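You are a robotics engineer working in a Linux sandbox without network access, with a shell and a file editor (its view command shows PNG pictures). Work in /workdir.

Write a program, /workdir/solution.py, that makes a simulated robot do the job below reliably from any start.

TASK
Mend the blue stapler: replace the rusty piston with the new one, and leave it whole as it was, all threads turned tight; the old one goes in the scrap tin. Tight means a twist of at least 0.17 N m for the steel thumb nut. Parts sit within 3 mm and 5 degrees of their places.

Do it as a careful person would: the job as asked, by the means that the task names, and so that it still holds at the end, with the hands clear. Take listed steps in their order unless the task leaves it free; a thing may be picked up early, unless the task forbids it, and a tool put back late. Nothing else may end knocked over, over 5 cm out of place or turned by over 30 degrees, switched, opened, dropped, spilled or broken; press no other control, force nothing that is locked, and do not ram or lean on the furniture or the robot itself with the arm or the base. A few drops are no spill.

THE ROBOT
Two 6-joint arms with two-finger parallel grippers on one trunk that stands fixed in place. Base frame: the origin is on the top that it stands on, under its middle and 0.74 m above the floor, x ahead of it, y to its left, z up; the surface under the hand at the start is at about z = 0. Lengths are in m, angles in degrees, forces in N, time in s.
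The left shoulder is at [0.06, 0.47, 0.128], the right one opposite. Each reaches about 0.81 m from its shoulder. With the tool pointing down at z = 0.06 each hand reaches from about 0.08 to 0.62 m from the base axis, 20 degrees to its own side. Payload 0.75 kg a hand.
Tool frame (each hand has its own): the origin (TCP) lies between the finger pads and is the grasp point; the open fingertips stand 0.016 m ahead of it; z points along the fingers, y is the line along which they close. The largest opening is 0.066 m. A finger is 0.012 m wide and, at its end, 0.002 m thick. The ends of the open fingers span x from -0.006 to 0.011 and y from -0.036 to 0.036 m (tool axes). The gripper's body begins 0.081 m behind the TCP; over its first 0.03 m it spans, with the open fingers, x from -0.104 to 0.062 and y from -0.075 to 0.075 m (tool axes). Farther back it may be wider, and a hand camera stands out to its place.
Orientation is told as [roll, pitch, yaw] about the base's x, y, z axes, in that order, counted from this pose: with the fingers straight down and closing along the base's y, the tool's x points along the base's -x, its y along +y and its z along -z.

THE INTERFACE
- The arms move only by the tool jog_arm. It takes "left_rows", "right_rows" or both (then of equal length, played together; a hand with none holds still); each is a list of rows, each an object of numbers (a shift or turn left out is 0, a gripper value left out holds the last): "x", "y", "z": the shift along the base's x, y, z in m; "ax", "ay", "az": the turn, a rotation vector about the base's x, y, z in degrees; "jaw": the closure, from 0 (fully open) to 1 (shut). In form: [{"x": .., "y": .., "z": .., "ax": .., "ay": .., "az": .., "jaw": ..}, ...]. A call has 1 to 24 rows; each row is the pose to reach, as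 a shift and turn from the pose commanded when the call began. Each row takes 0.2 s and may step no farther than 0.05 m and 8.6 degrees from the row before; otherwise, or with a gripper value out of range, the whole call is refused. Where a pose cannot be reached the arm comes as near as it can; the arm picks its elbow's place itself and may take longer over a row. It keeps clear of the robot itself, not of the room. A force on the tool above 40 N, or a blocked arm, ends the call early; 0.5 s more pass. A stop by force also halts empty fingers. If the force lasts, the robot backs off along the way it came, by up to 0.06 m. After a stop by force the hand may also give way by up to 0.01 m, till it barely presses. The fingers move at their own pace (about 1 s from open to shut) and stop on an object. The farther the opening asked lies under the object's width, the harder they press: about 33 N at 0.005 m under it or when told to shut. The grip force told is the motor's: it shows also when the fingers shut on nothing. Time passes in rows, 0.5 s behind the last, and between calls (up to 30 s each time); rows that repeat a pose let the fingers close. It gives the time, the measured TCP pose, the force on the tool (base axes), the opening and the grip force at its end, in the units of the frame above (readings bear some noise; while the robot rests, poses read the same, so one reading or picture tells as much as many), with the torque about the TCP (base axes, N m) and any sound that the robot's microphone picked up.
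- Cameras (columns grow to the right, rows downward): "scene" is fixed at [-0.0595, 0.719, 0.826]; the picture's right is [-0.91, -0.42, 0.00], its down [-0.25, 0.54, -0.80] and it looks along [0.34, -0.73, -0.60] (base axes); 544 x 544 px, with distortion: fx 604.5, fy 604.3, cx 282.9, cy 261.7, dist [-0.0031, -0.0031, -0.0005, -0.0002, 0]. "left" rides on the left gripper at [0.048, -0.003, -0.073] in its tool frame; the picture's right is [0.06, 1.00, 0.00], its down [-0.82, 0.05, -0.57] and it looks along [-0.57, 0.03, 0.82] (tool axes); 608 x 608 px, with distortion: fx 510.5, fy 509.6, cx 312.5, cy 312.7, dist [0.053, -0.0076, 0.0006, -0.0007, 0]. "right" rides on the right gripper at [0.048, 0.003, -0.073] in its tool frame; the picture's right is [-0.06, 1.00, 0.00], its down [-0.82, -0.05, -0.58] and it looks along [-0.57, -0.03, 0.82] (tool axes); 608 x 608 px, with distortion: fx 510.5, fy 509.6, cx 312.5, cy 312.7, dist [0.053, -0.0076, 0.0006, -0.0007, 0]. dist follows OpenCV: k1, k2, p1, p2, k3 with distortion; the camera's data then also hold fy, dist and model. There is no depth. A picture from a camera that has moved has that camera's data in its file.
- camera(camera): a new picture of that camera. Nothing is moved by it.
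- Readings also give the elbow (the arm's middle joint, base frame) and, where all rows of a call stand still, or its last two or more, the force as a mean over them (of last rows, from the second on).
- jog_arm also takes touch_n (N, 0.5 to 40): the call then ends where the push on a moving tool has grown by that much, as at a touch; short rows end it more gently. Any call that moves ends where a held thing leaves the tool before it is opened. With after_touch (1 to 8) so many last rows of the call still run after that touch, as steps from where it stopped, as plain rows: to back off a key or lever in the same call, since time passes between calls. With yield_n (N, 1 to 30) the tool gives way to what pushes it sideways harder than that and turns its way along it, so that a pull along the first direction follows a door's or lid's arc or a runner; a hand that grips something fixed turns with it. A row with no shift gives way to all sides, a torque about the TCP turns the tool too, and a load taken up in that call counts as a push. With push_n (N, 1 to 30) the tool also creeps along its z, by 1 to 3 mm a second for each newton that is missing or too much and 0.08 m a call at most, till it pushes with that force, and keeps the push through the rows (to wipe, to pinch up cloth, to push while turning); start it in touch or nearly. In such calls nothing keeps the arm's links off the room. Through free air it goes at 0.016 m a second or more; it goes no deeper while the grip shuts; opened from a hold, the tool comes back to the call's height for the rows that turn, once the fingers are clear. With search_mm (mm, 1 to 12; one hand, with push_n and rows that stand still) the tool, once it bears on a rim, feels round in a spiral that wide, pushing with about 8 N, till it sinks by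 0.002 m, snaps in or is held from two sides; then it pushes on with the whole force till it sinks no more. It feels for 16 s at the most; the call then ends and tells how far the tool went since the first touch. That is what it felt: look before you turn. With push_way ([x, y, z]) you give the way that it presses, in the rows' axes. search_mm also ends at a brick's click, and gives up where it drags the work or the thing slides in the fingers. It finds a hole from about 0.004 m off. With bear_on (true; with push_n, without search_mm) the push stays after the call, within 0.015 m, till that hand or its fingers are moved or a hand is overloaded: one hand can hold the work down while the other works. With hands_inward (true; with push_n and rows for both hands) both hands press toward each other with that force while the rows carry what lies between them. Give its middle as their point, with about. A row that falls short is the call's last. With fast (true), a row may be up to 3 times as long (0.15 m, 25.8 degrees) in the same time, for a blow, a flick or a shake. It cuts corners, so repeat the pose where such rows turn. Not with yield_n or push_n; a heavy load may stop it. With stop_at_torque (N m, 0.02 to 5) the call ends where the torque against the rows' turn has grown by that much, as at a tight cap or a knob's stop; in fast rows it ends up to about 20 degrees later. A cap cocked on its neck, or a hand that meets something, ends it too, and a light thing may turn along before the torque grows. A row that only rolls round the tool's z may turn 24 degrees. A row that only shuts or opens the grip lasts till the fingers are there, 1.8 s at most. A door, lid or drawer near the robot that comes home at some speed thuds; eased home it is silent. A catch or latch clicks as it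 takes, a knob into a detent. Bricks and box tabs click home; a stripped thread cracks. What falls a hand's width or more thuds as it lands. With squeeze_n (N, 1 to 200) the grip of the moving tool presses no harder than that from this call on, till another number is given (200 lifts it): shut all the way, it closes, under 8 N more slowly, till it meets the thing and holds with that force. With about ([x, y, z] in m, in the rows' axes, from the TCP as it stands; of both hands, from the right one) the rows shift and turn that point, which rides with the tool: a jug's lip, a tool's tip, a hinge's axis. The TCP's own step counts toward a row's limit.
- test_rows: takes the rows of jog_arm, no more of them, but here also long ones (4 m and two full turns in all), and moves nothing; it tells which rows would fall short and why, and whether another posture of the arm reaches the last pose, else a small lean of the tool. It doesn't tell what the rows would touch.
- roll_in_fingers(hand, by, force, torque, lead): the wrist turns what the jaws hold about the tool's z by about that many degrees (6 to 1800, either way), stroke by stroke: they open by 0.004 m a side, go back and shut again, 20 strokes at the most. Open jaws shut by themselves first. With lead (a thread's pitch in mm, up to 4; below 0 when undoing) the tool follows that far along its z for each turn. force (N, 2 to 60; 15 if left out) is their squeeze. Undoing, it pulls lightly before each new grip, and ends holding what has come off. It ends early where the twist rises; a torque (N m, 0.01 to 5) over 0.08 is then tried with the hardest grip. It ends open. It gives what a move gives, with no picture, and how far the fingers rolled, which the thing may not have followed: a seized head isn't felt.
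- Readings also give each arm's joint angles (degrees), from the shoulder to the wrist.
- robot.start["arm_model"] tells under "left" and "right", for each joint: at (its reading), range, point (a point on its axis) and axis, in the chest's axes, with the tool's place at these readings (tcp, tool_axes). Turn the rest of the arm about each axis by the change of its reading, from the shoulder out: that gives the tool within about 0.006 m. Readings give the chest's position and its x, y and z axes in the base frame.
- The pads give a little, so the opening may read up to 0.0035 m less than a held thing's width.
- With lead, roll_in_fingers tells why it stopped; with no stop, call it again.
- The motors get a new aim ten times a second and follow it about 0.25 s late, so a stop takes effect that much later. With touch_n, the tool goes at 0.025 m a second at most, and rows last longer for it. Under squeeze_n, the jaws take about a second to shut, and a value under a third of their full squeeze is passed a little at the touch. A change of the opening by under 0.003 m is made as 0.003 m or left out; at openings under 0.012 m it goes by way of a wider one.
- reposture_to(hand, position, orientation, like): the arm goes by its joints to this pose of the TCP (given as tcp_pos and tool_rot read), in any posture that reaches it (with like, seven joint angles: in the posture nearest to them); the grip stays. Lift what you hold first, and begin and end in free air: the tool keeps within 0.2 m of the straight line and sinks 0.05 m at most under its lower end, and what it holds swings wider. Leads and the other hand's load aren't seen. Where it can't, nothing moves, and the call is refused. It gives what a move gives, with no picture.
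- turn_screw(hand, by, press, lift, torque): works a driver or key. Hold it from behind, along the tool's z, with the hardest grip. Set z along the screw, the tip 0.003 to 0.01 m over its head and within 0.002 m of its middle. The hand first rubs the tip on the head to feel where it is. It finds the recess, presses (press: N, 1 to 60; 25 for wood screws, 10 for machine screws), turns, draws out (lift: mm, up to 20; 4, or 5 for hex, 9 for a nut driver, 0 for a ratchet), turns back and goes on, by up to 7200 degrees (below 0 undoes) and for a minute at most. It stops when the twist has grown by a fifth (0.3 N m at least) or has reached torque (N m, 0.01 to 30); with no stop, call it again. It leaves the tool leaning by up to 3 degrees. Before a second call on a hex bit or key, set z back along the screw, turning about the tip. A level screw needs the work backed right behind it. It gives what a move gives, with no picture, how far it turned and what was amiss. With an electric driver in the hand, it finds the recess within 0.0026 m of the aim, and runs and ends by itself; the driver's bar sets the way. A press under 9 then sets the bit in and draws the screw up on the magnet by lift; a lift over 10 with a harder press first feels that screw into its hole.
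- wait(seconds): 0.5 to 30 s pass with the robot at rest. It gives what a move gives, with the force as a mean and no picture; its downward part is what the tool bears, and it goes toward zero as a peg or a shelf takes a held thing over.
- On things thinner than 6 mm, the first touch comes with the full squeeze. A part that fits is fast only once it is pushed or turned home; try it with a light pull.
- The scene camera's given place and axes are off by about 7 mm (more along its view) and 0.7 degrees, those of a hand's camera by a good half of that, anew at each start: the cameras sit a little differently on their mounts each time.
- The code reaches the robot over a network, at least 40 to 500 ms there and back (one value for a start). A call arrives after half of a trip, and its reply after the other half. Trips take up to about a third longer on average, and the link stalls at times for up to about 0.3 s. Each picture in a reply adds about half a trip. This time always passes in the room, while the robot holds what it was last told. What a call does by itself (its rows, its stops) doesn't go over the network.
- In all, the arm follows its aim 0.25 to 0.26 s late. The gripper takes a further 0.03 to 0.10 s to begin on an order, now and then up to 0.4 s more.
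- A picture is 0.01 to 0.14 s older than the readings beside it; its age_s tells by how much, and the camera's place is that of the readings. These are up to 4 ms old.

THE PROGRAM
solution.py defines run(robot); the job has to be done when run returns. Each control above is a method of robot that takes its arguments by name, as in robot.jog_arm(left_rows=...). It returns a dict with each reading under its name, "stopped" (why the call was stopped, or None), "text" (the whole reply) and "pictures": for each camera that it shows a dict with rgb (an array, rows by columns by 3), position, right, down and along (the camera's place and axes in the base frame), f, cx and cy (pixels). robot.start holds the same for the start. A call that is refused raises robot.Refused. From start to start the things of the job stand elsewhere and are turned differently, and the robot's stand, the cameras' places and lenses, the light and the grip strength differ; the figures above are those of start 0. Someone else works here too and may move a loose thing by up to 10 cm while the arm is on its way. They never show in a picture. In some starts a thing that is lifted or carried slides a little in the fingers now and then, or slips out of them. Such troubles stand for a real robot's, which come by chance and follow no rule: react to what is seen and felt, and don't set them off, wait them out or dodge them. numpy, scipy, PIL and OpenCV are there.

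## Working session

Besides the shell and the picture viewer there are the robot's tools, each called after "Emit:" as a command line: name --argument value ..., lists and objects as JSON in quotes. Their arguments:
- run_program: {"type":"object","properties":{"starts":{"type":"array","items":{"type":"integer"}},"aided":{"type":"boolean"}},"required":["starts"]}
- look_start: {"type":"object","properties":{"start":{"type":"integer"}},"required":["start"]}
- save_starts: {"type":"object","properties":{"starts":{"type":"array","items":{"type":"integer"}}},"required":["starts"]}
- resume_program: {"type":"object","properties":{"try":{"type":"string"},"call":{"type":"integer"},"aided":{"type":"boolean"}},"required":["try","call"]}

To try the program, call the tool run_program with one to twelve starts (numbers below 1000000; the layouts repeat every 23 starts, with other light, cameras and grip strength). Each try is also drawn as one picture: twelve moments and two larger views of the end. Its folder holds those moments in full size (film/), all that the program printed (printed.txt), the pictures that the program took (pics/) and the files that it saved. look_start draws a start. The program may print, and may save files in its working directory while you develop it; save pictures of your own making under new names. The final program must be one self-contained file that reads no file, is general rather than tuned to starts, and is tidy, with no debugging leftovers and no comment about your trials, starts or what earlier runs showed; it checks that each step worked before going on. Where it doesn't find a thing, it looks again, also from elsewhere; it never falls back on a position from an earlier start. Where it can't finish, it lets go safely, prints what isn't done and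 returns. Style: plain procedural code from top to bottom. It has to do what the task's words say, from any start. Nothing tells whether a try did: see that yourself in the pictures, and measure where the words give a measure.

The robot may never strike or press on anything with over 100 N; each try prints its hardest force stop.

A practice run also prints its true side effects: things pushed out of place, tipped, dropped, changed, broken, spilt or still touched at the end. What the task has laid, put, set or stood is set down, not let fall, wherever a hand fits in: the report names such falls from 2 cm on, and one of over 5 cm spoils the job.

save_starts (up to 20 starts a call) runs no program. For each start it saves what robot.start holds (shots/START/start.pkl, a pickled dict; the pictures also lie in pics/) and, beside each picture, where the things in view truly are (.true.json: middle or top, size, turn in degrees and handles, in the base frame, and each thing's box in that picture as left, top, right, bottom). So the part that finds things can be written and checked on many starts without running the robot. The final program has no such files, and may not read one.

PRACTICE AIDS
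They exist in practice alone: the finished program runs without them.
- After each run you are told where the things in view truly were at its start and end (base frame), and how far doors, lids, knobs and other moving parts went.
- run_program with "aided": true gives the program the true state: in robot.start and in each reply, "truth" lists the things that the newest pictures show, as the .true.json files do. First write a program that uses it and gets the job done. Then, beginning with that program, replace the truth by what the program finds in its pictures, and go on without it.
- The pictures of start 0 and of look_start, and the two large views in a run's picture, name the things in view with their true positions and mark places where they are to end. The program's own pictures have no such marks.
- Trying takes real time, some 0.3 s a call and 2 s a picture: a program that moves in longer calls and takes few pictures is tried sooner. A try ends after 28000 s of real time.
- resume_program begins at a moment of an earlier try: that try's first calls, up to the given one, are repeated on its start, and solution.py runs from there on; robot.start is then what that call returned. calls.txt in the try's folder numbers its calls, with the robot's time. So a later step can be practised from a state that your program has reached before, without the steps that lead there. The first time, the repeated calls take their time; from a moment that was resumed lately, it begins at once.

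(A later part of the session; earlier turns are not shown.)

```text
Traceback (most recent call last):
  File "solution.py", line 6, in go
    try: steps()
         ~~~~~^^
  File "/workdir/dev/common.py", line 51, in steps
    say('=====',step.__name__,name); step(name); checkpoint('s%d'%k)
                                     ~~~~^^^^^^
  File "core_src", line 1054, in put_on
  File "/workdir/dev/common.py", line 16, in g
    try: r=f(*a,**k)
           ~^^^^^^^^
  File "core_src", line 842, in come_to
  File "core_src", line 834, in confirm
core.Astray: the near nut is not where it was
CHECKPOINT astray 464
#467 t684  fit board:1.00/71 stapl:0.50/36 OK play [-0.9 -0.8  1.1] proud 0.3 -0.6 0.1 0.2
    T new piston [0.369, -0.03, 0.132] -90.0 0 [0.031, 0.031, 0.084]
    T stapler head cover [0.369, -0.032, 0.169] -89.0 0 [0.09, 0.052, 0.024]
    T steel thumb nut [0.368, 0.003, 0.188] 83.0 0 [0.025, 0.025, 0.014]
    T steel thumb nut [0.272, -0.219, 0.019] 85.0 0 [0.025, 0.025, 0.014]
    T scrap tin None -90.0 None [0.128, 0.088]
    T scrap tin [0.275, -0.315, 0.025] -90.0 0 [0.14, 0.1, 0.025]
#473 t691  fit board:1.00/103 stapl:0.59/37 OK play [-0.9 -0.8  1.1] proud 0.3 -0.6 0.1 0.2
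#478 t697  fit board:0.97/95 stapl:0.53/55 OK play [-0.9 -0.8  1.1] proud 0.3 -0.6 0.1 0.2
#483 t703  fit board:1.00/66 OK play [-0.9 -0.8  1.1] proud 0.3 -0.6 0.1 0.3
#488 t709  fit board:1.00/32 cover:0.50/14 farn:0.94/14 OK play [-0.9 -0.8  1.1] proud 0.3 -0.6 0.1 0.3
#493 t715  fit board:1.00/59 stapl:0.71/31 cover:0.93/11 OK play [-0.9 -0.9  1.1] proud 0.3 -0.6 0.1 0.3
#498 t721  fit board:0.99/178 stapl:0.35/26 OK play [-0.9 -0.9  1.1] proud 0.3 -0.6 0.1 0.3
    T stapler head cover [0.369, -0.032, 0.169] -89.0 0 [0.09, 0.052, 0.024]
    T steel thumb nut [0.368, 0.003, 0.188] 83.0 0 [0.025, 0.025, 0.014]
    T scrap tin [0.275, -0.315, 0.025] -90.0 0 [0.14, 0.1, 0.025]

start 110: the program ran to its end; ended at 1007 s after 583 calls; force stops 0; side effects: none; picture: runs/026_start110/film.png
truly, at the start (base frame, m): new piston middle [0.36, -0.289, 0.062], turned -90.0 degrees; stapler head cover middle [0.32, -0.03, 0.169], turned -90.0 degrees; steel thumb nut middle [0.32, 0.004, 0.188], turned -90.0 degrees; steel thumb nut middle [0.32, -0.064, 0.188], turned -90.0 degrees; scrap tin top [0.225, -0.315, 0.016], turned -90.0 degrees; scrap tin middle [0.225, -0.315, 0.025], turned -90.0 degrees; clamped air stapler middle [0.32, -0.099, 0.103], turned -90.0 degrees; seat foam middle [0.48, 0.6, 0.032]; service board middle [0.3, -0.08, 0.031], turned -90.0 degrees; bare seat pad middle [0.48, 0.6, 0.008], turned -94.0 degrees; staple strip middle [0.565, -0.349, 0.009], turned -96.0 degrees; staple box middle [0.562, -0.374, 0.014], turned -98.0 degrees; staple strip middle [0.566, -0.375, 0.009], turned -99.0 degrees; staple strip middle [0.522, -0.46, 0.005], turned -84.0 degrees; staple strip middle [0.566, -0.401, 0.009], turned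 -95.0 degrees
truly, at the end (base frame, m): stapler head cover middle [0.321, -0.029, 0.169], turned -90.0 degrees; steel thumb nut middle [0.321, 0.005, 0.188], turned 113.0 degrees; steel thumb nut middle [0.321, -0.063, 0.188], turned 40.0 degrees; rusty piston middle [0.224, -0.304, 0.034], turned 60.0 degrees; scrap tin top [0.225, -0.315, 0.016], turned -90.0 degrees; clamped air stapler middle [0.321, -0.098, 0.103], turned -90.0 degrees; service board middle [0.3, -0.08, 0.031], turned -90.0 degrees; stapler leaflet middle [0.598, -0.077, 0.133], turned -90.0 degrees; scrap tin middle [0.225, -0.315, 0.025], turned -90.0 degrees; tape measure middle [0.525, 0.189, 0.033], turned -99.0 degrees; seat foam middle [0.48, 0.6, 0.032]; bare seat pad middle [0.48, 0.6, 0.008], turned -94.0 degrees; staple strip middle [0.565, -0.349, 0.009], turned -96.0 degrees
968   settled in 1 err [-0.1  0.2 -0.7] give [ 0.  -1.1 -0.5  0.1  0.1  0.1]
#555 t970   shut near nut 17  tips [ -0.6 -34.  185.7] lean [-0. -0.] w 23.8 F [2.3, 3.1, 8.9]
   ! 556 jog_arm 973.5 ['stopped in row 11 (right hand): the torque grew by the amount asked; the commanded pose is now the measured one']
#556 t974   roll 330 q6 31.6 lead 0.00 twist -0.09 tips [ -0.1 -33.6 185.3] lean [0.1 0. ] w 23.8 F [1.2, 1.3, 2.5]
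#556 t974   > tighten near nut
#561 t979    fit board:0.96/46 stapl:1.00/26 cover:0.60/49 farn:0.99/40 near:1.00/61 OK play [0.8 1.2 0.1] proud -0.1 -0.6 0.0 0.6 0.2
#563 t983    settled in 2 err [-0.3 -0.4  0.7] give [ 0.  -1.3 -0.5  0.1  0.1  0. ]
#564 t984    shut near nut 200  tips [ -0.5 -34.2 186.5] lean [0.  0.1] w 23.4 F [1.0, -0.3, 2.5]
#565 t985    roll 3 q6 -17.2 lead 0.57 twist 0.14 tips [ -0.5 -34.2 186.5] lean [0.1 0.1] w 23.4 F [0.1, -0.8, 1.4]
#566 t986    roll 3 q6 -14.4 lead 0.74 twist 0.17 tips [ -0.6 -34.2 186.5] lean [0.1 0. ] w 23.4 F [0.0, -1.6, 0.6]
#567 t988    roll 3 q6 -11.5 lead 0.86 twist 0.23 tips [ -0.6 -34.2 186.5] lean [0.  0.1] w 23.4 F [0.7, -0.6, 1.0]
#568 t989    roll 3 q6 -8.7 lead 1.04 twist 0.23 tips [ -0.6 -34.1 186.5] lean [0.1 0.1] w 23.4 F [0.0, -1.2, 0.9]
#569 t990    roll 3 q6 -5.5 lead 0.85 twist 0.19 tips [ -0.6 -34.1 186.5] lean [0. 0.] w 23.4 F [1.4, -1.0, 1.5]
#570 t991    roll 3 q6 -2.7 lead 1.04 twist 0.17 tips [ -0.6 -34.1 186.4] lean [0.1 0.1] w 23.4 F [0.8, 0.8, 2.8]
#574 t995    fit board:1.00/48 stapl:1.00/26 cover:0.53/51 farn:1.00/38 near:1.00/59 OK play [0.7 1.1 0.1] proud -0.1 -0.6 0.0 0.6 0.2
#574 t995    settled in 0 err [-0.8 -0.7  0.6] give [ 0.  -1.3 -0.5  0.1  0.1  0. ]
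#575 t997    shut near nut 200  tips [ -0.5 -34.5 186.9] lean [-0.1 -0.1] w 23.4 F [-2.0, -2.3, 0.8]
#576 t998    roll 3 q6 -18.0 lead 1.21 twist 0.27 tips [ -0.5 -34.4 186.9] lean [-0.1 -0.1] w 23.4 F [0.2, -0.1, 1.7]
#577 t1000    roll 3 q6 -15.0 lead 1.19 twist 0.33 tips [ -0.6 -34.4 186.8] lean [-0.1 -0. ] w 23.4 F [1.0, 0.2, 0.7]
#578 t1001    roll 3 q6 -12.4 lead 1.57 twist 0.35 tips [ -0.6 -34.3 186.8] lean [-0. -0.] w 23.4 F [0.7, 0.1, 0.2]
#579 t1002   < tighten near nut True tips [ -0.6 -34.3 186.8] lean [-0.  -0.1] w 34.3 F [-0.7, -1.6, -0.9]
#583 t1006   fit board:1.00/56 stapl:0.97/29 cover:0.66/65 farn:1.00/12 near:1.00/52 OK play [0.7 1.1 0.1] proud -0.1 -0.6 0.1 0.7 0.3
#583 t1006  < screw_on near nut  tips [ -0.4 -34.1 212.4] lean [ 0.  -0.1] w 34.3 F [-3.2, -5.8, -2.6]
CHECKPOINT s9 583

start 111: the program ran to its end; ended at 889 s after 565 calls; force stops 0; side effects: none; picture: runs/026_start111/film.png
truly, at the start (base frame, m): new piston middle [0.36, -0.289, 0.062], turned -90.0 degrees; stapler head cover middle [0.32, -0.03, 0.169], turned -90.0 degrees; steel thumb nut middle [0.32, 0.004, 0.188], turned -90.0 degrees; steel thumb nut middle [0.32, -0.064, 0.188], turned -90.0 degrees; scrap tin top [0.225, -0.315, 0.016], turned -90.0 degrees; clamped air stapler middle [0.32, -0.099, 0.103], turned -90.0 degrees; scrap tin middle [0.225, -0.315, 0.025], turned -90.0 degrees; service board middle [0.3, -0.08, 0.031], turned -90.0 degrees; seat foam middle [0.48, 0.6, 0.032]; bare seat pad middle [0.48, 0.6, 0.008], turned -94.0 degrees; stapler leaflet middle [0.618, -0.106, 0.133], turned -85.0 degrees
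truly, at the end (base frame, m): stapler head cover middle [0.32, -0.029, 0.169], turned -90.0 degrees; steel thumb nut middle [0.319, 0.005, 0.188], turned -101.0 degrees; steel thumb nut middle [0.319, -0.063, 0.188], turned 21.0 degrees; rusty piston middle [0.227, -0.307, 0.034], turned 122.0 degrees; scrap tin top [0.225, -0.315, 0.016], turned -90.0 degrees; clamped air stapler middle [0.319, -0.098, 0.103], turned -90.0 degrees; service board middle [0.3, -0.08, 0.031], turned -90.0 degrees; stapler leaflet middle [0.618, -0.106, 0.133], turned -85.0 degrees; scrap tin middle [0.225, -0.315, 0.025], turned -90.0 degrees; seat foam middle [0.48, 0.6, 0.032]; tape measure middle [0.543, 0.197, 0.033], turned -119.0 degrees; bare seat pad middle [0.48, 0.6, 0.008], turned -94.0 degrees; staple box middle [0.535, -0.388, 0.014], turned -93.0 degrees; staple strip middle [0.539, -0.388, 0.009], turned -94.0 degrees
oll 330 q6 164.5 lead 0.76 twist 0.06 tips [ -0.3 -33.6 186.8] lean [-0.2 -0.2] w 23.8 F [1.3, 1.1, 0.5]
#531 t835   fit board:1.00/53 stapl:1.00/24 cover:1.00/46 farn:0.57/7 near:0.98/57 OK play [ 0.1  0.9 -0.3] proud 0.5 -0.5 -0.1 0.5 2.5
#533 t838   settled in 2 err [-0.5  0.4  2. ] give [-0.1 -1.4  0.   0.1 -0.2 -0. ]
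#534 t840   shut near nut 17  tips [ -1.  -33.9 189.6] lean [-0.   0.1] w 24.0 F [-0.7, -0.9, 2.9]
#535 t843   roll 330 q6 163.8 lead 0.91 twist 0.00 tips [ -0.7 -33.9 188.5] lean [-0.1  0.2] w 24.0 F [-1.5, -1.4, -2.3]
#539 t850   fit board:1.00/55 stapl:1.00/24 cover:1.00/45 farn:0.71/7 near:1.00/57 OK play [ 0.1  1.2 -0.4] proud 0.5 -0.5 -0.1 0.5 1.5
#539 t850   settled in 0 err [-0.3 -0.4  0.6] give [-0.1 -1.4  0.   0.1 -0.2 -0. ]
#540 t852   shut near nut 17  tips [ -1.  -34.4 187.6] lean [-0.4  0.3] w 23.8 F [-3.5, -3.2, 0.0]
#541 t856   roll 330 q6 164.3 lead 0.94 twist 0.02 tips [ -0.5 -34.5 186.5] lean [-0.4  0.1] w 23.8 F [-0.9, 1.6, 3.1]
#545 t862   fit board:1.00/54 stapl:1.00/24 cover:1.00/45 farn:0.83/6 near:1.00/57 OK play [ 0.1  1.2 -0.4] proud 0.5 -0.5 -0.1 0.5 0.6
#545 t862   settled in 0 err [ 0.1 -0.3 -0.3] give [-0.1 -1.4  0.   0.1 -0.2 -0. ]
#546 t865   shut near nut 17  tips [ -0.9 -34.3 185.6] lean [-0.3  0. ] w 23.8 F [-1.8, -2.0, -0.3]
   ! 547 jog_arm 868.7 ['stopped in row 14 (right hand): the torque grew by the amount asked; the commanded pose is now the measured one']
#547 t869   roll 330 q6 113.4 lead 0.00 twist -0.12 tips [ -2.3 -31.6 183.9] lean [-0.5  0.6] w 24.0 F [-1.0, 2.9, 3.3]
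#547 t869   > tighten near nut
#552 t874    fit board:1.00/50 stapl:1.00/32 cover:0.87/52 farn:0.51/34 near:1.00/58 OK play [-0.6  1.3 -0.3] proud 0.5 -0.5 -0.0 0.4 0.0
#557 t881    settled in 5 err [-0.2  0.   0. ] give [-0.2 -1.3 -0.4  0.1  0.  -0.2]
#558 t882    shut near nut 200  tips [ -0.3 -33.8 185.7] lean [0.3 0.4] w 23.8 F [-0.5, 1.2, 3.6]
#559 t883    roll 3 q6 -18.3 lead 1.46 twist 0.29 tips [ -0.2 -33.7 185.7] lean [0.3 0.4] w 23.8 F [-2.2, -4.2, 0.7]
#560 t884    roll 3 q6 -15.6 lead 1.76 twist 0.36 tips [ -0.2 -33.6 185.7] lean [0.3 0.4] w 23.8 F [-2.7, -3.4, 0.6]
#561 t885   < tighten near nut True tips [  0.2 -33.9 185.6] lean [0.3 0.3] w 33.8 F [-3.0, -3.5, -0.7]
#565 t889   fit board:1.00/56 stapl:1.00/33 cover:0.94/67 farn:0.33/6 near:1.00/50 OK play [-0.7  1.4 -0.4] proud 0.5 -0.5 -0.0 0.4 -0.0
#565 t889  < screw_on near nut  tips [  0.7 -33.  210.1] lean [0.2 0.3] w 33.8 F [0.1, 0.4, 1.2]
CHECKPOINT s9 565

start 112: the program ran to its end; ended at 691 s after 470 calls; force stops 0; side effects: none; picture: runs/026_start112/film.png
truly, at the start (base frame, m): new piston middle [0.36, -0.289, 0.062], turned -90.0 degrees; stapler head cover middle [0.32, -0.03, 0.169], turned -90.0 degrees; steel thumb nut middle [0.32, 0.004, 0.188], turned -90.0 degrees; steel thumb nut middle [0.32, -0.064, 0.188], turned -90.0 degrees; scrap tin top [0.225, -0.315, 0.016], turned -90.0 degrees; scrap tin middle [0.225, -0.315, 0.025], turned -90.0 degrees; clamped air stapler middle [0.32, -0.099, 0.103], turned -90.0 degrees; seat foam middle [0.48, 0.6, 0.032]; bare seat pad middle [0.48, 0.6, 0.008], turned -94.0 degrees; service board middle [0.3, -0.08, 0.031], turned -90.0 degrees; stapler leaflet middle [0.573, -0.11, 0.133], turned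 -90.0 degrees; staple strip middle [0.507, -0.457, 0.005], turned -98.0 degrees
truly, at the end (base frame, m): stapler head cover middle [0.319, -0.031, 0.169], turned -90.0 degrees; steel thumb nut middle [0.319, 0.003, 0.188], turned -74.0 degrees; steel thumb nut middle [0.2, -0.211, 0.019], turned 90.0 degrees; rusty piston middle [0.223, -0.302, 0.034], turned 58.0 degrees; scrap tin top [0.225, -0.315, 0.016], turned -90.0 degrees; clamped air stapler middle [0.319, -0.1, 0.103], turned -90.0 degrees; scrap tin middle [0.225, -0.315, 0.025], turned -90.0 degrees; stapler leaflet middle [0.573, -0.11, 0.133], turned -90.0 degrees; service board middle [0.3, -0.08, 0.031], turned -90.0 degrees; staple strip middle [0.507, -0.457, 0.005], turned -98.0 degrees; seat foam middle [0.48, 0.6, 0.032]; bare seat pad middle [0.48, 0.6, 0.008], turned -94.0 degrees
0.8]
#434 t647   fit board:1.00/38 stapl:1.00/2 cover:0.98/52 farn:1.00/49 OK play [-0.8 -1.1  0.3] proud -0.1 -0.4 -0.1 0.0
#434 t647  < screw_on far nut  tips [ -0.2  32.4 216. ] lean [2.6 4.7] w 34.3 F [0.9, 2.2, 2.0]
CHECKPOINT s8 434
#434 t647  ===== put_on near nut
#434 t647  > come_to near nut
#438 t653   fit board:0.96/44 stapl:0.80/10 OK play [-1.1 -1.2  0.1] proud -0.1 -0.4 -0.0 0.0
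#438 t653   lying near nut False [0. 0. 0. 0.] [0.] [48.] 
#438 t653  ASTRAY the near nut is not where it was tips [-118.3 -114.    59.3] lean [0.3 0.7] w 34.3 F [-0.2, 0.2, 2.3]
Traceback (most recent call last):
  File "solution.py", line 6, in go
    try: steps()
         ~~~~~^^
  File "/workdir/dev/common.py", line 51, in steps
    say('=====',step.__name__,name); step(name); checkpoint('s%d'%k)
                                     ~~~~^^^^^^
  File "core_src", line 1054, in put_on
  File "/workdir/dev/common.py", line 16, in g
    try: r=f(*a,**k)
           ~^^^^^^^^
  File "core_src", line 842, in come_to
  File "core_src", line 834, in confirm
core.Astray: the near nut is not where it was
CHECKPOINT astray 438
#441 t656  fit board:0.97/76 stapl:0.68/38 OK play [-1.1 -1.   0.1] proud -0.1 -0.4 -0.0 -0.0
    T new piston [0.318, -0.031, 0.132] -91.0 0 [0.031, 0.031, 0.084]
    T stapler head cover [0.319, -0.031, 0.169] -90.0 0 [0.09, 0.052, 0.024]
    T steel thumb nut [0.319, 0.003, 0.188] -74.0 0 [0.025, 0.025, 0.014]
    T steel thumb nut [0.2, -0.211, 0.019] 90.0 0 [0.025, 0.025, 0.014]
    T scrap tin None -90.0 None [0.128, 0.088]
    T scrap tin [0.225, -0.315, 0.025] -90.0 0 [0.14, 0.1, 0.025]
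#447 t663  fit board:0.99/97 stapl:0.87/38 OK play [-1.  -1.1  0.1] proud -0.1 -0.4 -0.0 -0.0
#452 t669  fit board:0.97/95 stapl:0.89/56 cover:0.82/8 OK play [-1.  -1.1  0.1] proud -0.1 -0.4 -0.0 0.0
#456 t674  fit board:1.00/66 OK play [-1.  -1.1  0.1] proud -0.1 -0.4 -0.0 0.0
#461 t680  fit board:1.00/33 cover:1.00/12 farn:0.81/10 OK play [-1.  -1.1  0.1] proud -0.1 -0.4 -0.0 0.0
#466 t686  fit board:1.00/80 stapl:0.91/33 cover:1.00/7 OK play [-1.1 -1.1  0.1] proud -0.1 -0.4 -0.0 0.0
#470 t691  fit board:0.99/171 stapl:0.88/26 OK play [-1.1 -1.1  0.1] proud -0.1 -0.4 -0.0 0.1
    T stapler head cover [0.319, -0.031, 0.169] -90.0 0 [0.09, 0.052, 0.024]
    T steel thumb nut [0.319, 0.003, 0.188] -74.0 0 [0.025, 0.025, 0.014]
    T rusty piston [0.223, -0.302, 0.034] 58.0 108 [0.031, 0.031, 0.084]
    T scrap tin [0.225, -0.315, 0.025] -90.0 0 [0.14, 0.1, 0.025]
```

```bash
cd /workdir; wc -l src/*.py dev/*.py; cat src/10_head.py src/20_shapes.py src/30_match.py
```

```text
   80 src/10_head.py
  110 src/20_shapes.py
  176 src/30_match.py
  115 src/40_arm.py
  173 src/45_move.py
  124 src/50_see.py
  290 src/60_steps.py
   31 dev/an_err.py
   20 dev/an_fing.py
   21 dev/an_fric.py
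   13 dev/an_steps.py
   13 dev/an_steps2.py
   14 dev/an_steps3.py
    9 dev/an_steps4.py
   33 dev/ba.py
  108 dev/ba2.py
    5 dev/build.py
   55 dev/common.py
   23 dev/core.py
    3 dev/ed.py
   44 dev/fit_fing.py
   28 dev/fit_head.py
    6 dev/full.py
   36 dev/geo0.py
   35 dev/harness.py
   81 dev/lib0.py
   15 dev/ov.py
   36 dev/shapefit.py
    6 dev/t_board.py
   19 dev/t_cal.py
   22 dev/t_held.py
   18 dev/t_mount.py
    5 dev/tr.py
 1767 total
"""Mend the blue stapler: change its piston and put it together again, with the right arm.

Lengths are in mm and angles in degrees, except where the robot is spoken to.
The hand camera is matched against the edges of the known things. That tells where they
are, and it calibrates the arm's joints and the camera's mount as the work goes on.
"""
import cv2
import numpy as np
from scipy.spatial import ConvexHull
from scipy.spatial.transform import Rotation

S = {}  # all that is known in this run
UP = np.array([0.0, 0.0, 1.0])


class Unfinished(Exception):
    """A step that could not be done."""


class Astray(Unfinished):
    """A part has left the fingers, or was not where they closed."""


# ---------------------------------------------------------------- poses

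def turn(vector):
    return cv2.Rodrigues(np.radians(np.asarray(vector, float)))[0]


def turn_of(matrix):
    return Rotation.from_matrix(matrix[:3, :3]).as_rotvec(degrees=True)


def pose(place=(0, 0, 0), axes=np.eye(3)):
    matrix = np.eye(4)
    matrix[:3, :3], matrix[:3, 3] = axes, place
    return matrix


def small(six):
    return pose(six[:3], turn(six[3:]))


def flat(x, y, yaw, z=0.0):
    return pose((x, y, z), turn((0, 0, yaw)))


def inverse(matrix):
    return pose(-matrix[:3, :3].T @ matrix[:3, 3], matrix[:3, :3].T)


def apply(matrix, points):
    return np.asarray(points, float) @ matrix[:3, :3].T + matrix[:3, 3]


def shifted(matrix, shift):
    return pose(matrix[:3, 3] + shift, matrix[:3, :3])


def unit(vectors):
    return vectors / (np.linalg.norm(vectors, axis=-1, keepdims=True) + 1e-12)


def heading(matrix):
    return np.degrees(np.arctan2(matrix[1, 0], matrix[0, 0]))


def tilt(matrix):
    return np.degrees(np.arccos(np.clip(matrix[2, 2], -1, 1)))


def wrapped(angle, period=360.0):
    return (angle + period / 2) % period - period / 2


def tool_axes(yaw, lean=0.0, roll=0.0):
    """Fingers down and closing across the heading yaw, with the wrist leaning back by lean."""
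    return turn((0, 0, yaw)) @ turn((0, -lean, 0)) @ turn((roll, 0, 0)) @ np.diag([-1.0, 1.0, -1.0])


# ---------------------------------------------------------------- shapes of the things

def line(a, b, step):
    """Samples along an edge: place, direction and spacing of each."""
    a, b = np.array(a, float), np.array(b, float)
    length = np.linalg.norm(b - a)
    count = max(int(length / step), 2)
    share = (np.arange(count)[:, None] + 1) / (count + 1)
    return np.c_[a + share * (b - a), np.tile((b - a) / length, (count, 1)), np.full(count, length / count)]


def outline(corners, z, step):
    return np.vstack([line((*a, z), (*b, z), step) for a, b in zip(corners, np.roll(corners, -1, 0))])


def rim(radius, z, middle=(0, 0), step=1.5):
    count = max(int(2 * np.pi * radius / step), 12)
    angle = np.arange(count) * 2 * np.pi / count
    c, s, one = np.cos(angle), np.sin(angle), np.ones(count)
    return np.c_[middle[0] + radius * c, middle[1] + radius * s, z * one, -s, c, 0 * one,
                 2 * np.pi * radius / count * one]


def oblong(x0, x1, y0, y1):
    return np.array([(x0, y0), (x1, y0), (x1, y1), (x0, y1)], float)


def rounded(half_x, half_y, radius):
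    angle = np.radians(np.linspace(0, 90, 7))
    quarter = np.c_[half_x + radius * (np.cos(angle) - 1), half_y + radius * (np.sin(angle) - 1)]
    return np.vstack([quarter, quarter[::-1] * (-1, 1), -quarter, quarter[::-1] * (1, -1)])


def hull(points):
    """A convex solid: its planes and its corners."""
    found = ConvexHull(points)
    return np.unique(found.equations.round(6), axis=0), np.asarray(points, float)[found.vertices]


def prism(corners, z0, z1):
    return hull([(x, y, z) for x, y in corners for z in (z0, z1)])


def drum(radius, z0, z1, middle=(0, 0)):
    return prism(rim(radius, 0, middle, radius / 2.6)[:, :2], z0, z1)


def shape(edges=(), solids=(), rods=()):
    """Edges to match, solids that hide things, and upright rods (x, y, radius, z0, z1) seen by their flanks."""
    return {"edges": np.vstack([np.zeros((0, 7)), *edges]), "solids": list(solids), "rods": list(rods)}


BOARD_TOP, BLOCK_TOP, HEAD_TOP, COVER_TOP, STUD_TOP = 12.0, 62.0, 157.0, 181.0, 193.0
STUDS = [(0.0, 34.1), (0.0, -34.1)]
HOLES = [(40.0, -259.0), (40.0, -331.0)]
QUARTER = [(26.0, 25.0), (23.3, 35.0), (16.0, 42.3), (6.0, 45.0)]
HALF = QUARTER + [(-x, y) for x, y in QUARTER[::-1]]
OVAL = np.array(HALF + [(-x, -y) for x, y in HALF])
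STOPS = ([oblong(x - 5.7, x + 5.7, y - 9.7, y + 9.7) for x in (-62.5, 62.5) for y in (18.5, -128.5)]
         + [oblong(x - 9.7, x + 9.7, y - 5.7, y + 5.7) for x in (-18.6, 18.6) for y in (62.5, -172.5)])
BOARD_PLAN, BLOCK_PLAN, PLATE_PLAN = oblong(-170, 130, -390, 290), oblong(20, 60, -351, -239), oblong(-54.2, 54.2, -165, 55)

# The board and the stapler have their origin on the table, under the bore; y runs from the handle to the nose.
BOARD = shape(
    [outline(BOARD_PLAN, BOARD_TOP, 10), outline(BLOCK_PLAN, BLOCK_TOP, 3), rim(7.4, BLOCK_TOP, HOLES[1], 3)]
    + [outline(stop, 23.8, 3) for stop in STOPS],
    [prism(BLOCK_PLAN, BOARD_TOP, BLOCK_TOP)])
STAPLER = shape(
    [outline(PLATE_PLAN, 20.7, 6), outline(rounded(25.15, 45.2, 22.3), HEAD_TOP, 2)]
    + [rim(2, STUD_TOP, stud) for stud in STUDS] + [rim(16.25, HEAD_TOP), rim(18.6, HEAD_TOP)],
    [prism(OVAL, 135, HEAD_TOP), drum(26, 65, 135), prism(oblong(-20, 20, -165, 0), 88, 132),
     prism(oblong(-13, 13, -185, 10), 21, 60), prism(oblong(-11, 11, -160, -130), 60, 90),
     prism(oblong(-8, 8, -195, -165), 102, 118), prism(oblong(-28, 28, -120, -45), 21, 50)]
    + [drum(2.7, HEAD_TOP, STUD_TOP, stud) for stud in STUDS],
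    [(*stud, *part) for stud in STUDS for part in ((2.73, 160, 175), (2.9, 180, 190))])
COVER = shape([outline(OVAL, 24, 2)], [prism(OVAL * 1.03, -1, 24)])
VALVE = shape([rim(18.85, 19.05), rim(6.7, 19.05)], [drum(19.3, 6, 19)])
NUT = shape([rim(11.9, 14.1), rim(3.25, 14.1)], [drum(12.3, 4, 14)])
PISTON = shape([rim(15.55, 53.2), rim(5, 84.1, step=1)], [drum(15.5, 42, 53), drum(5.9, 53, 83.5)],
               [(0, 0, 5.93, 56, 82)])
TIN = shape([outline(rounded(49.5, 69.5, 7), 25, 4)])

# For each part: where its foot sits, the height of its foot when it first meets what guides it there,
# how far over its foot the fingertips take it, and its width there, with the opening and squeeze for it.
NUTS = ("near nut", "far nut")
PARTS = {name: dict(zip(("shape", "seat", "entry", "tips", "width", "opening", "squeeze"), row)) for name, *row in (
    ("near nut", NUT, (*STUDS[1], COVER_TOP), STUD_TOP, 4.5, 24.3, 34, 20),
    ("far nut", NUT, (*STUDS[0], COVER_TOP), STUD_TOP, 4.5, 24.3, 34, 20),
    ("cover", COVER, (0, 0, HEAD_TOP), STUD_TOP, 8, 51.5, 66, 25),
    ("valve", VALVE, (0, 0, 150), 174, 9.5, 37.2, 50, 20),
    ("old piston", PISTON, (0, 0, 90), 132, 70, 10.4, 24, 200),
    ("new piston", PISTON, (0, 0, 90), 132, 71.5, 10.4, 22, 200))}
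THREAD = 6.0  # how far a nut rises till it is free; one turn is one mm


def finger_shape(side):
    """One finger of the shut hand, in the tool's frame."""
    mirror = np.array([1, side, 1])
    back, front = np.array([-1.6, 0, 16.3]), np.array([8.0, 0.1, 16.5])
    edges = [line(a * mirror, b * mirror, 2) for a, b in
             ((back, front), (back, np.array([-23.9, 6.3, -45])), (np.array([8.6, 2.4, 15]), np.array([16.4, 20.6, -25])))]
    body = np.array([(-2.2, -0.4, 16.8), (8.5, -0.4, 16.8), (-2.2, 2.5, 16.8), (9, 2.8, 16.8),
                     (-14, -0.4, -60), (30, -0.4, -60), (-14, 16, -60), (32, 16, -60)])
    slide = np.array([(x, y, z) for x in (-14, 18) for y in (3, 70) for z in (-70, -38)])
    return shape(edges), shape(solids=[hull(body * mirror), hull(slide * mirror)])


FINGER_EDGES, FINGER_BODIES = zip(finger_shape(-1), finger_shape(1))


# ---------------------------------------------------------------- matching shapes to a picture

def camera_pose(picture):
    axes = Rotation.from_matrix(np.array([picture["right"], picture["down"], picture["along"]]).T).as_matrix()
    return pose(1000 * np.array(picture["position"]), axes)


def pixels(picture, points):
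    """Where points given in the camera's frame show in its picture."""
    x, y = np.moveaxis(points[..., :2] / np.maximum(points[..., 2:], 1.0), -1, 0)
    k1, k2, p1, p2, k3 = picture.get("dist", np.zeros(5))
    r2 = np.minimum(x * x + y * y, 2.0)
    bulge = 1 + r2 * (k1 + r2 * (k2 + r2 * k3))
    u = x * bulge + 2 * p1 * x * y + p2 * (r2 + 2 * x * x)
    v = y * bulge + 2 * p2 * x * y + p1 * (r2 + 2 * y * y)
    return np.stack([picture["cx"] + picture["f"] * u, picture["cy"] + picture.get("fy", picture["f"]) * v], -1)


def inside(picture, spots, margin=5):
    height, width = picture["rgb"].shape[:2]
    return ((spots > margin) & (spots < np.array([width, height]) - 1 - margin)).all(-1)


def read_at(image, spots):
    grid = spots.reshape(-1, 2).astype(np.float32)
    count = len(grid)
    grid = np.resize(grid, (count // 1024 + 1, 1024, 2))
    values = cv2.remap(image, grid, None, cv2.INTER_LINEAR, borderMode=cv2.BORDER_REPLICATE)
    return values.reshape(-1, *image.shape[2:])[:count].reshape(spots.shape[:-1] + image.shape[2:])


def hidden(points, things):
    """Which points the things hide from the camera; all in the camera's frame."""
    covered = np.zeros(len(points), bool)
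    for form, place in things:
        back = inverse(place)
        local, eye = apply(back, points), back[:3, 3]
        for planes, _ in form["solids"]:
            at_point = local @ planes[:, :3].T + planes[:, 3] + 0.4
            rise = planes[:, :3] @ eye + planes[:, 3] + 0.4 - at_point
            cut = -at_point / np.where(np.abs(rise) < 1e-9, 1e-9, rise)
            enters = np.where(rise <= -1e-9, cut, 0).max(1).clip(0)
            leaves = np.where(rise > -1e-9, cut, 1).min(1).clip(max=1)
            covered |= enters < leaves
    return covered


def edges_seen(form, place):
    """A shape's edges together with the flanks of its rods as the camera sees them."""
    edges, eye = [form["edges"]], inverse(place)[:3, 3]
    for x, y, radius, z0, z1 in form["rods"]:
        away = np.hypot(eye[0] - x, eye[1] - y)
        if away > 1.5 * radius:
            for side in (-1, 1):
                angle = np.arctan2(eye[1] - y, eye[0] - x) + side * np.arccos(radius / away)
                foot = (x + radius * np.cos(angle), y + radius * np.sin(angle))
                edges.append(line((*foot, z0), (*foot, z1), 1.5))
    return np.vstack(edges)


def samples(picture, forms, places, blockers):
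    """The edge samples in view: whose they are, their own place, pixel, normal and weight."""
    edges = [edges_seen(form, place) for form, place in zip(forms, places)]
    owner = np.concatenate([np.full(len(e), i) for i, e in enumerate(edges)])
    points = np.vstack([apply(place, e[:, :3]) for e, place in zip(edges, places)])
    along = np.vstack([e[:, 3:6] @ place[:3, :3].T for e, place in zip(edges, places)])
    edges = np.vstack(edges)
    spots = pixels(picture, points)
    along = (pixels(picture, points + 0.1 * along) - spots) * 10 * edges[:, 6:]
    keep = (points[:, 2] > 20) & inside(picture, spots)
    keep[keep] = ~hidden(points[keep], list(zip(forms, places)) + blockers)
    normal = unit(along[keep])[:, ::-1] * (-1, 1)
    weight = np.minimum(np.linalg.norm(along[keep], axis=1) / 8, 1)
    return owner[keep], edges[keep, :3], spots[keep], normal, weight


def edge_maps(picture):
    """For each of eight directions, how far each pixel is from an edge of that direction."""
    if "maps" not in picture:
        soft = cv2.GaussianBlur(np.sqrt(picture["rgb"].astype(np.float32) + 12) * 22, (0, 0), 1.3)
        gx, gy = cv2.Sobel(soft, cv2.CV_32F, 1, 0), cv2.Sobel(soft, cv2.CV_32F, 0, 1)
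        found = cv2.Canny(gx.astype(np.int16), gy.astype(np.int16), 11, 22, L2gradient=True) > 0
        angle = np.degrees(np.arctan2(2 * (gx * gy).sum(2), (gx * gx - gy * gy).sum(2))) / 2
        picture["maps"] = np.array([
            cv2.distanceTransform(np.uint8(~(found & (np.abs(wrapped(angle - 22.5 * k, 180)) < 19))), cv2.DIST_L2, 3)
            for k in range(8)])
    return picture["maps"]


def closeness(picture, spots, normal, width):
    """From 0 to 1: how near each spot is to an edge that runs its way."""
    maps = edge_maps(picture)
    way = np.round(np.degrees(np.arctan2(normal[..., 1], normal[..., 0])) / 22.5).astype(int) % 8
    column = np.round(spots[..., 0]).astype(int).clip(0, maps.shape[2] - 1)
    row = np.round(spots[..., 1]).astype(int).clip(0, maps.shape[1] - 1)
    near = 1 / (1 + (maps[way, row, column] / width) ** 2)
    return np.where(inside(picture, spots, 0), near, 0.25)


def rough_step(picture, spots, normal, weight, slope):
    """Search, in units of the uncertainty, for the step that lays most samples on edges."""
    some = slice(None, None, len(spots) // 220 + 1)
    spots, normal, weight, slope = spots[some], normal[some], weight[some], slope[some]
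    _, size, ways = np.linalg.svd(slope.reshape(-1, slope.shape[2]), full_matrices=False)
    size = size / np.sqrt(len(spots))
    ways, size = ways[size > 0.5], size[size > 0.5]
    if not len(size) or size[0] < 1.3:
        return np.zeros(slope.shape[2])
    moves = (slope @ ways.T).reshape(-1, len(size)).T
    random = np.random.default_rng(0)
    tries = random.normal(size=(int(np.clip(150 * size[0], 600, 5000)), len(size))) * 1.3
    tries[0] = 0
    width = np.clip(size[0] / 4, 2, 8)
    for _ in range(7):
        near = closeness(picture, spots + (tries @ moves).reshape(len(tries), -1, 2), normal, width)
        score = near @ weight / weight.sum() - 0.004 * (tries ** 2).sum(1)
        best = tries[np.argsort(-score)[:40]]
        scatter = random.normal(size=(15 * len(best), len(size))) * np.minimum(0.7 * width / size, 0.6)
        tries = np.vstack([best, np.repeat(best, 15, 0) + scatter])
        width = max(0.7 * width, 1.5)
    return best[0] @ ways


def edge_offsets(picture, spots, normal, reach):
    """How far along its normal each sample is from the picture's edge, and whether there is one."""
    if "soft" not in picture:
        picture["soft"] = cv2.GaussianBlur(picture["rgb"].astype(np.float32), (0, 0), 0.8)
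    steps = np.arange(-reach - 1, reach + 1.1, 0.5)
    along = normal[:, ::-1] * (-1, 1)
    across = spots[:, None] + steps[:, None] * normal[:, None]
    colours = sum(read_at(picture["soft"], across + k * along[:, None]) for k in (-2, 0, 2)) / 3
    rise = np.linalg.norm(colours[:, 2:] - colours[:, :-2], axis=2)
    before, at, after, steps = rise[:, :-2], rise[:, 1:-1], rise[:, 2:], steps[2:-2]
    peak = (at >= before) & (at >= after) & (at > 1.5 + 0.012 * colours[:, 2:-2].mean(2))
    merit = peak * np.sqrt(at) * np.exp(-(steps / reach) ** 2)
    pick = np.arange(len(spots)), merit.argmax(1)
    bend = np.minimum(before[pick] - 2 * at[pick] + after[pick], -1e-6)
    return steps[pick[1]] + 0.25 * (before[pick] - after[pick]) / bend, peak[pick]


def match(picture, forms, places_at, mean, spread, blockers=(), rough=True, noise=1.5):
    """Adjust numbers (mean, with the covariance spread) till the shapes at places_at(numbers) fit the picture.

    Gives the numbers, their new covariance, and for each shape the share of its edges that fit and their amount.
    """
    values, vectors = np.linalg.eigh(spread)
    root = vectors * np.sqrt(values.clip(1e-12))
    step, certainty = np.zeros(len(mean)), np.eye(len(mean))
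    for reach in ([0, 0] if rough else []) + [4, 3, 2.5, 2, 2]:
        places = places_at(mean + root @ step)
        owner, points, spots, normal, weight = samples(picture, forms, places, list(blockers))
        if len(spots) < 8:
            return mean, spread, np.zeros(len(forms)), np.zeros(len(forms))
        slope = np.zeros((len(spots), 2, len(mean)))
        for k in range(len(mean)):
            nudged = np.array(places_at(mean + root @ step + 1e-3 * root[:, k]))[owner]
            moved = np.einsum("nij,nj->ni", nudged[:, :3, :3], points) + nudged[:, :3, 3]
            slope[:, :, k] = (pixels(picture, moved) - spots) / 1e-3
        if reach == 0:
            scale = 0.3 if step.any() else 1.0
            step = step + scale * rough_step(picture, spots, normal, weight, scale * slope)
            continue
        offset, found = edge_offsets(picture, spots, normal, reach)
        slope = np.einsum("ni,nik->nk", normal, slope)
        change = np.zeros(len(mean))
        for _ in range(4):
            miss = offset - slope @ change
            trust = found * weight / (1 + (miss / (0.4 * reach)) ** 2) / noise ** 2
            certainty = np.eye(len(mean)) + slope.T @ (slope * trust[:, None])
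            change = np.linalg.solve(certainty, slope.T @ (trust * offset) - step)
        step = step + change
    amount = np.bincount(owner, weight, len(forms))
    fitting = np.bincount(owner, weight * (found & (np.abs(miss) < 1.2)), len(forms))
    return mean + root @ step, root @ np.linalg.solve(certainty, root.T), fitting / (amount + 1e-9), amount
```

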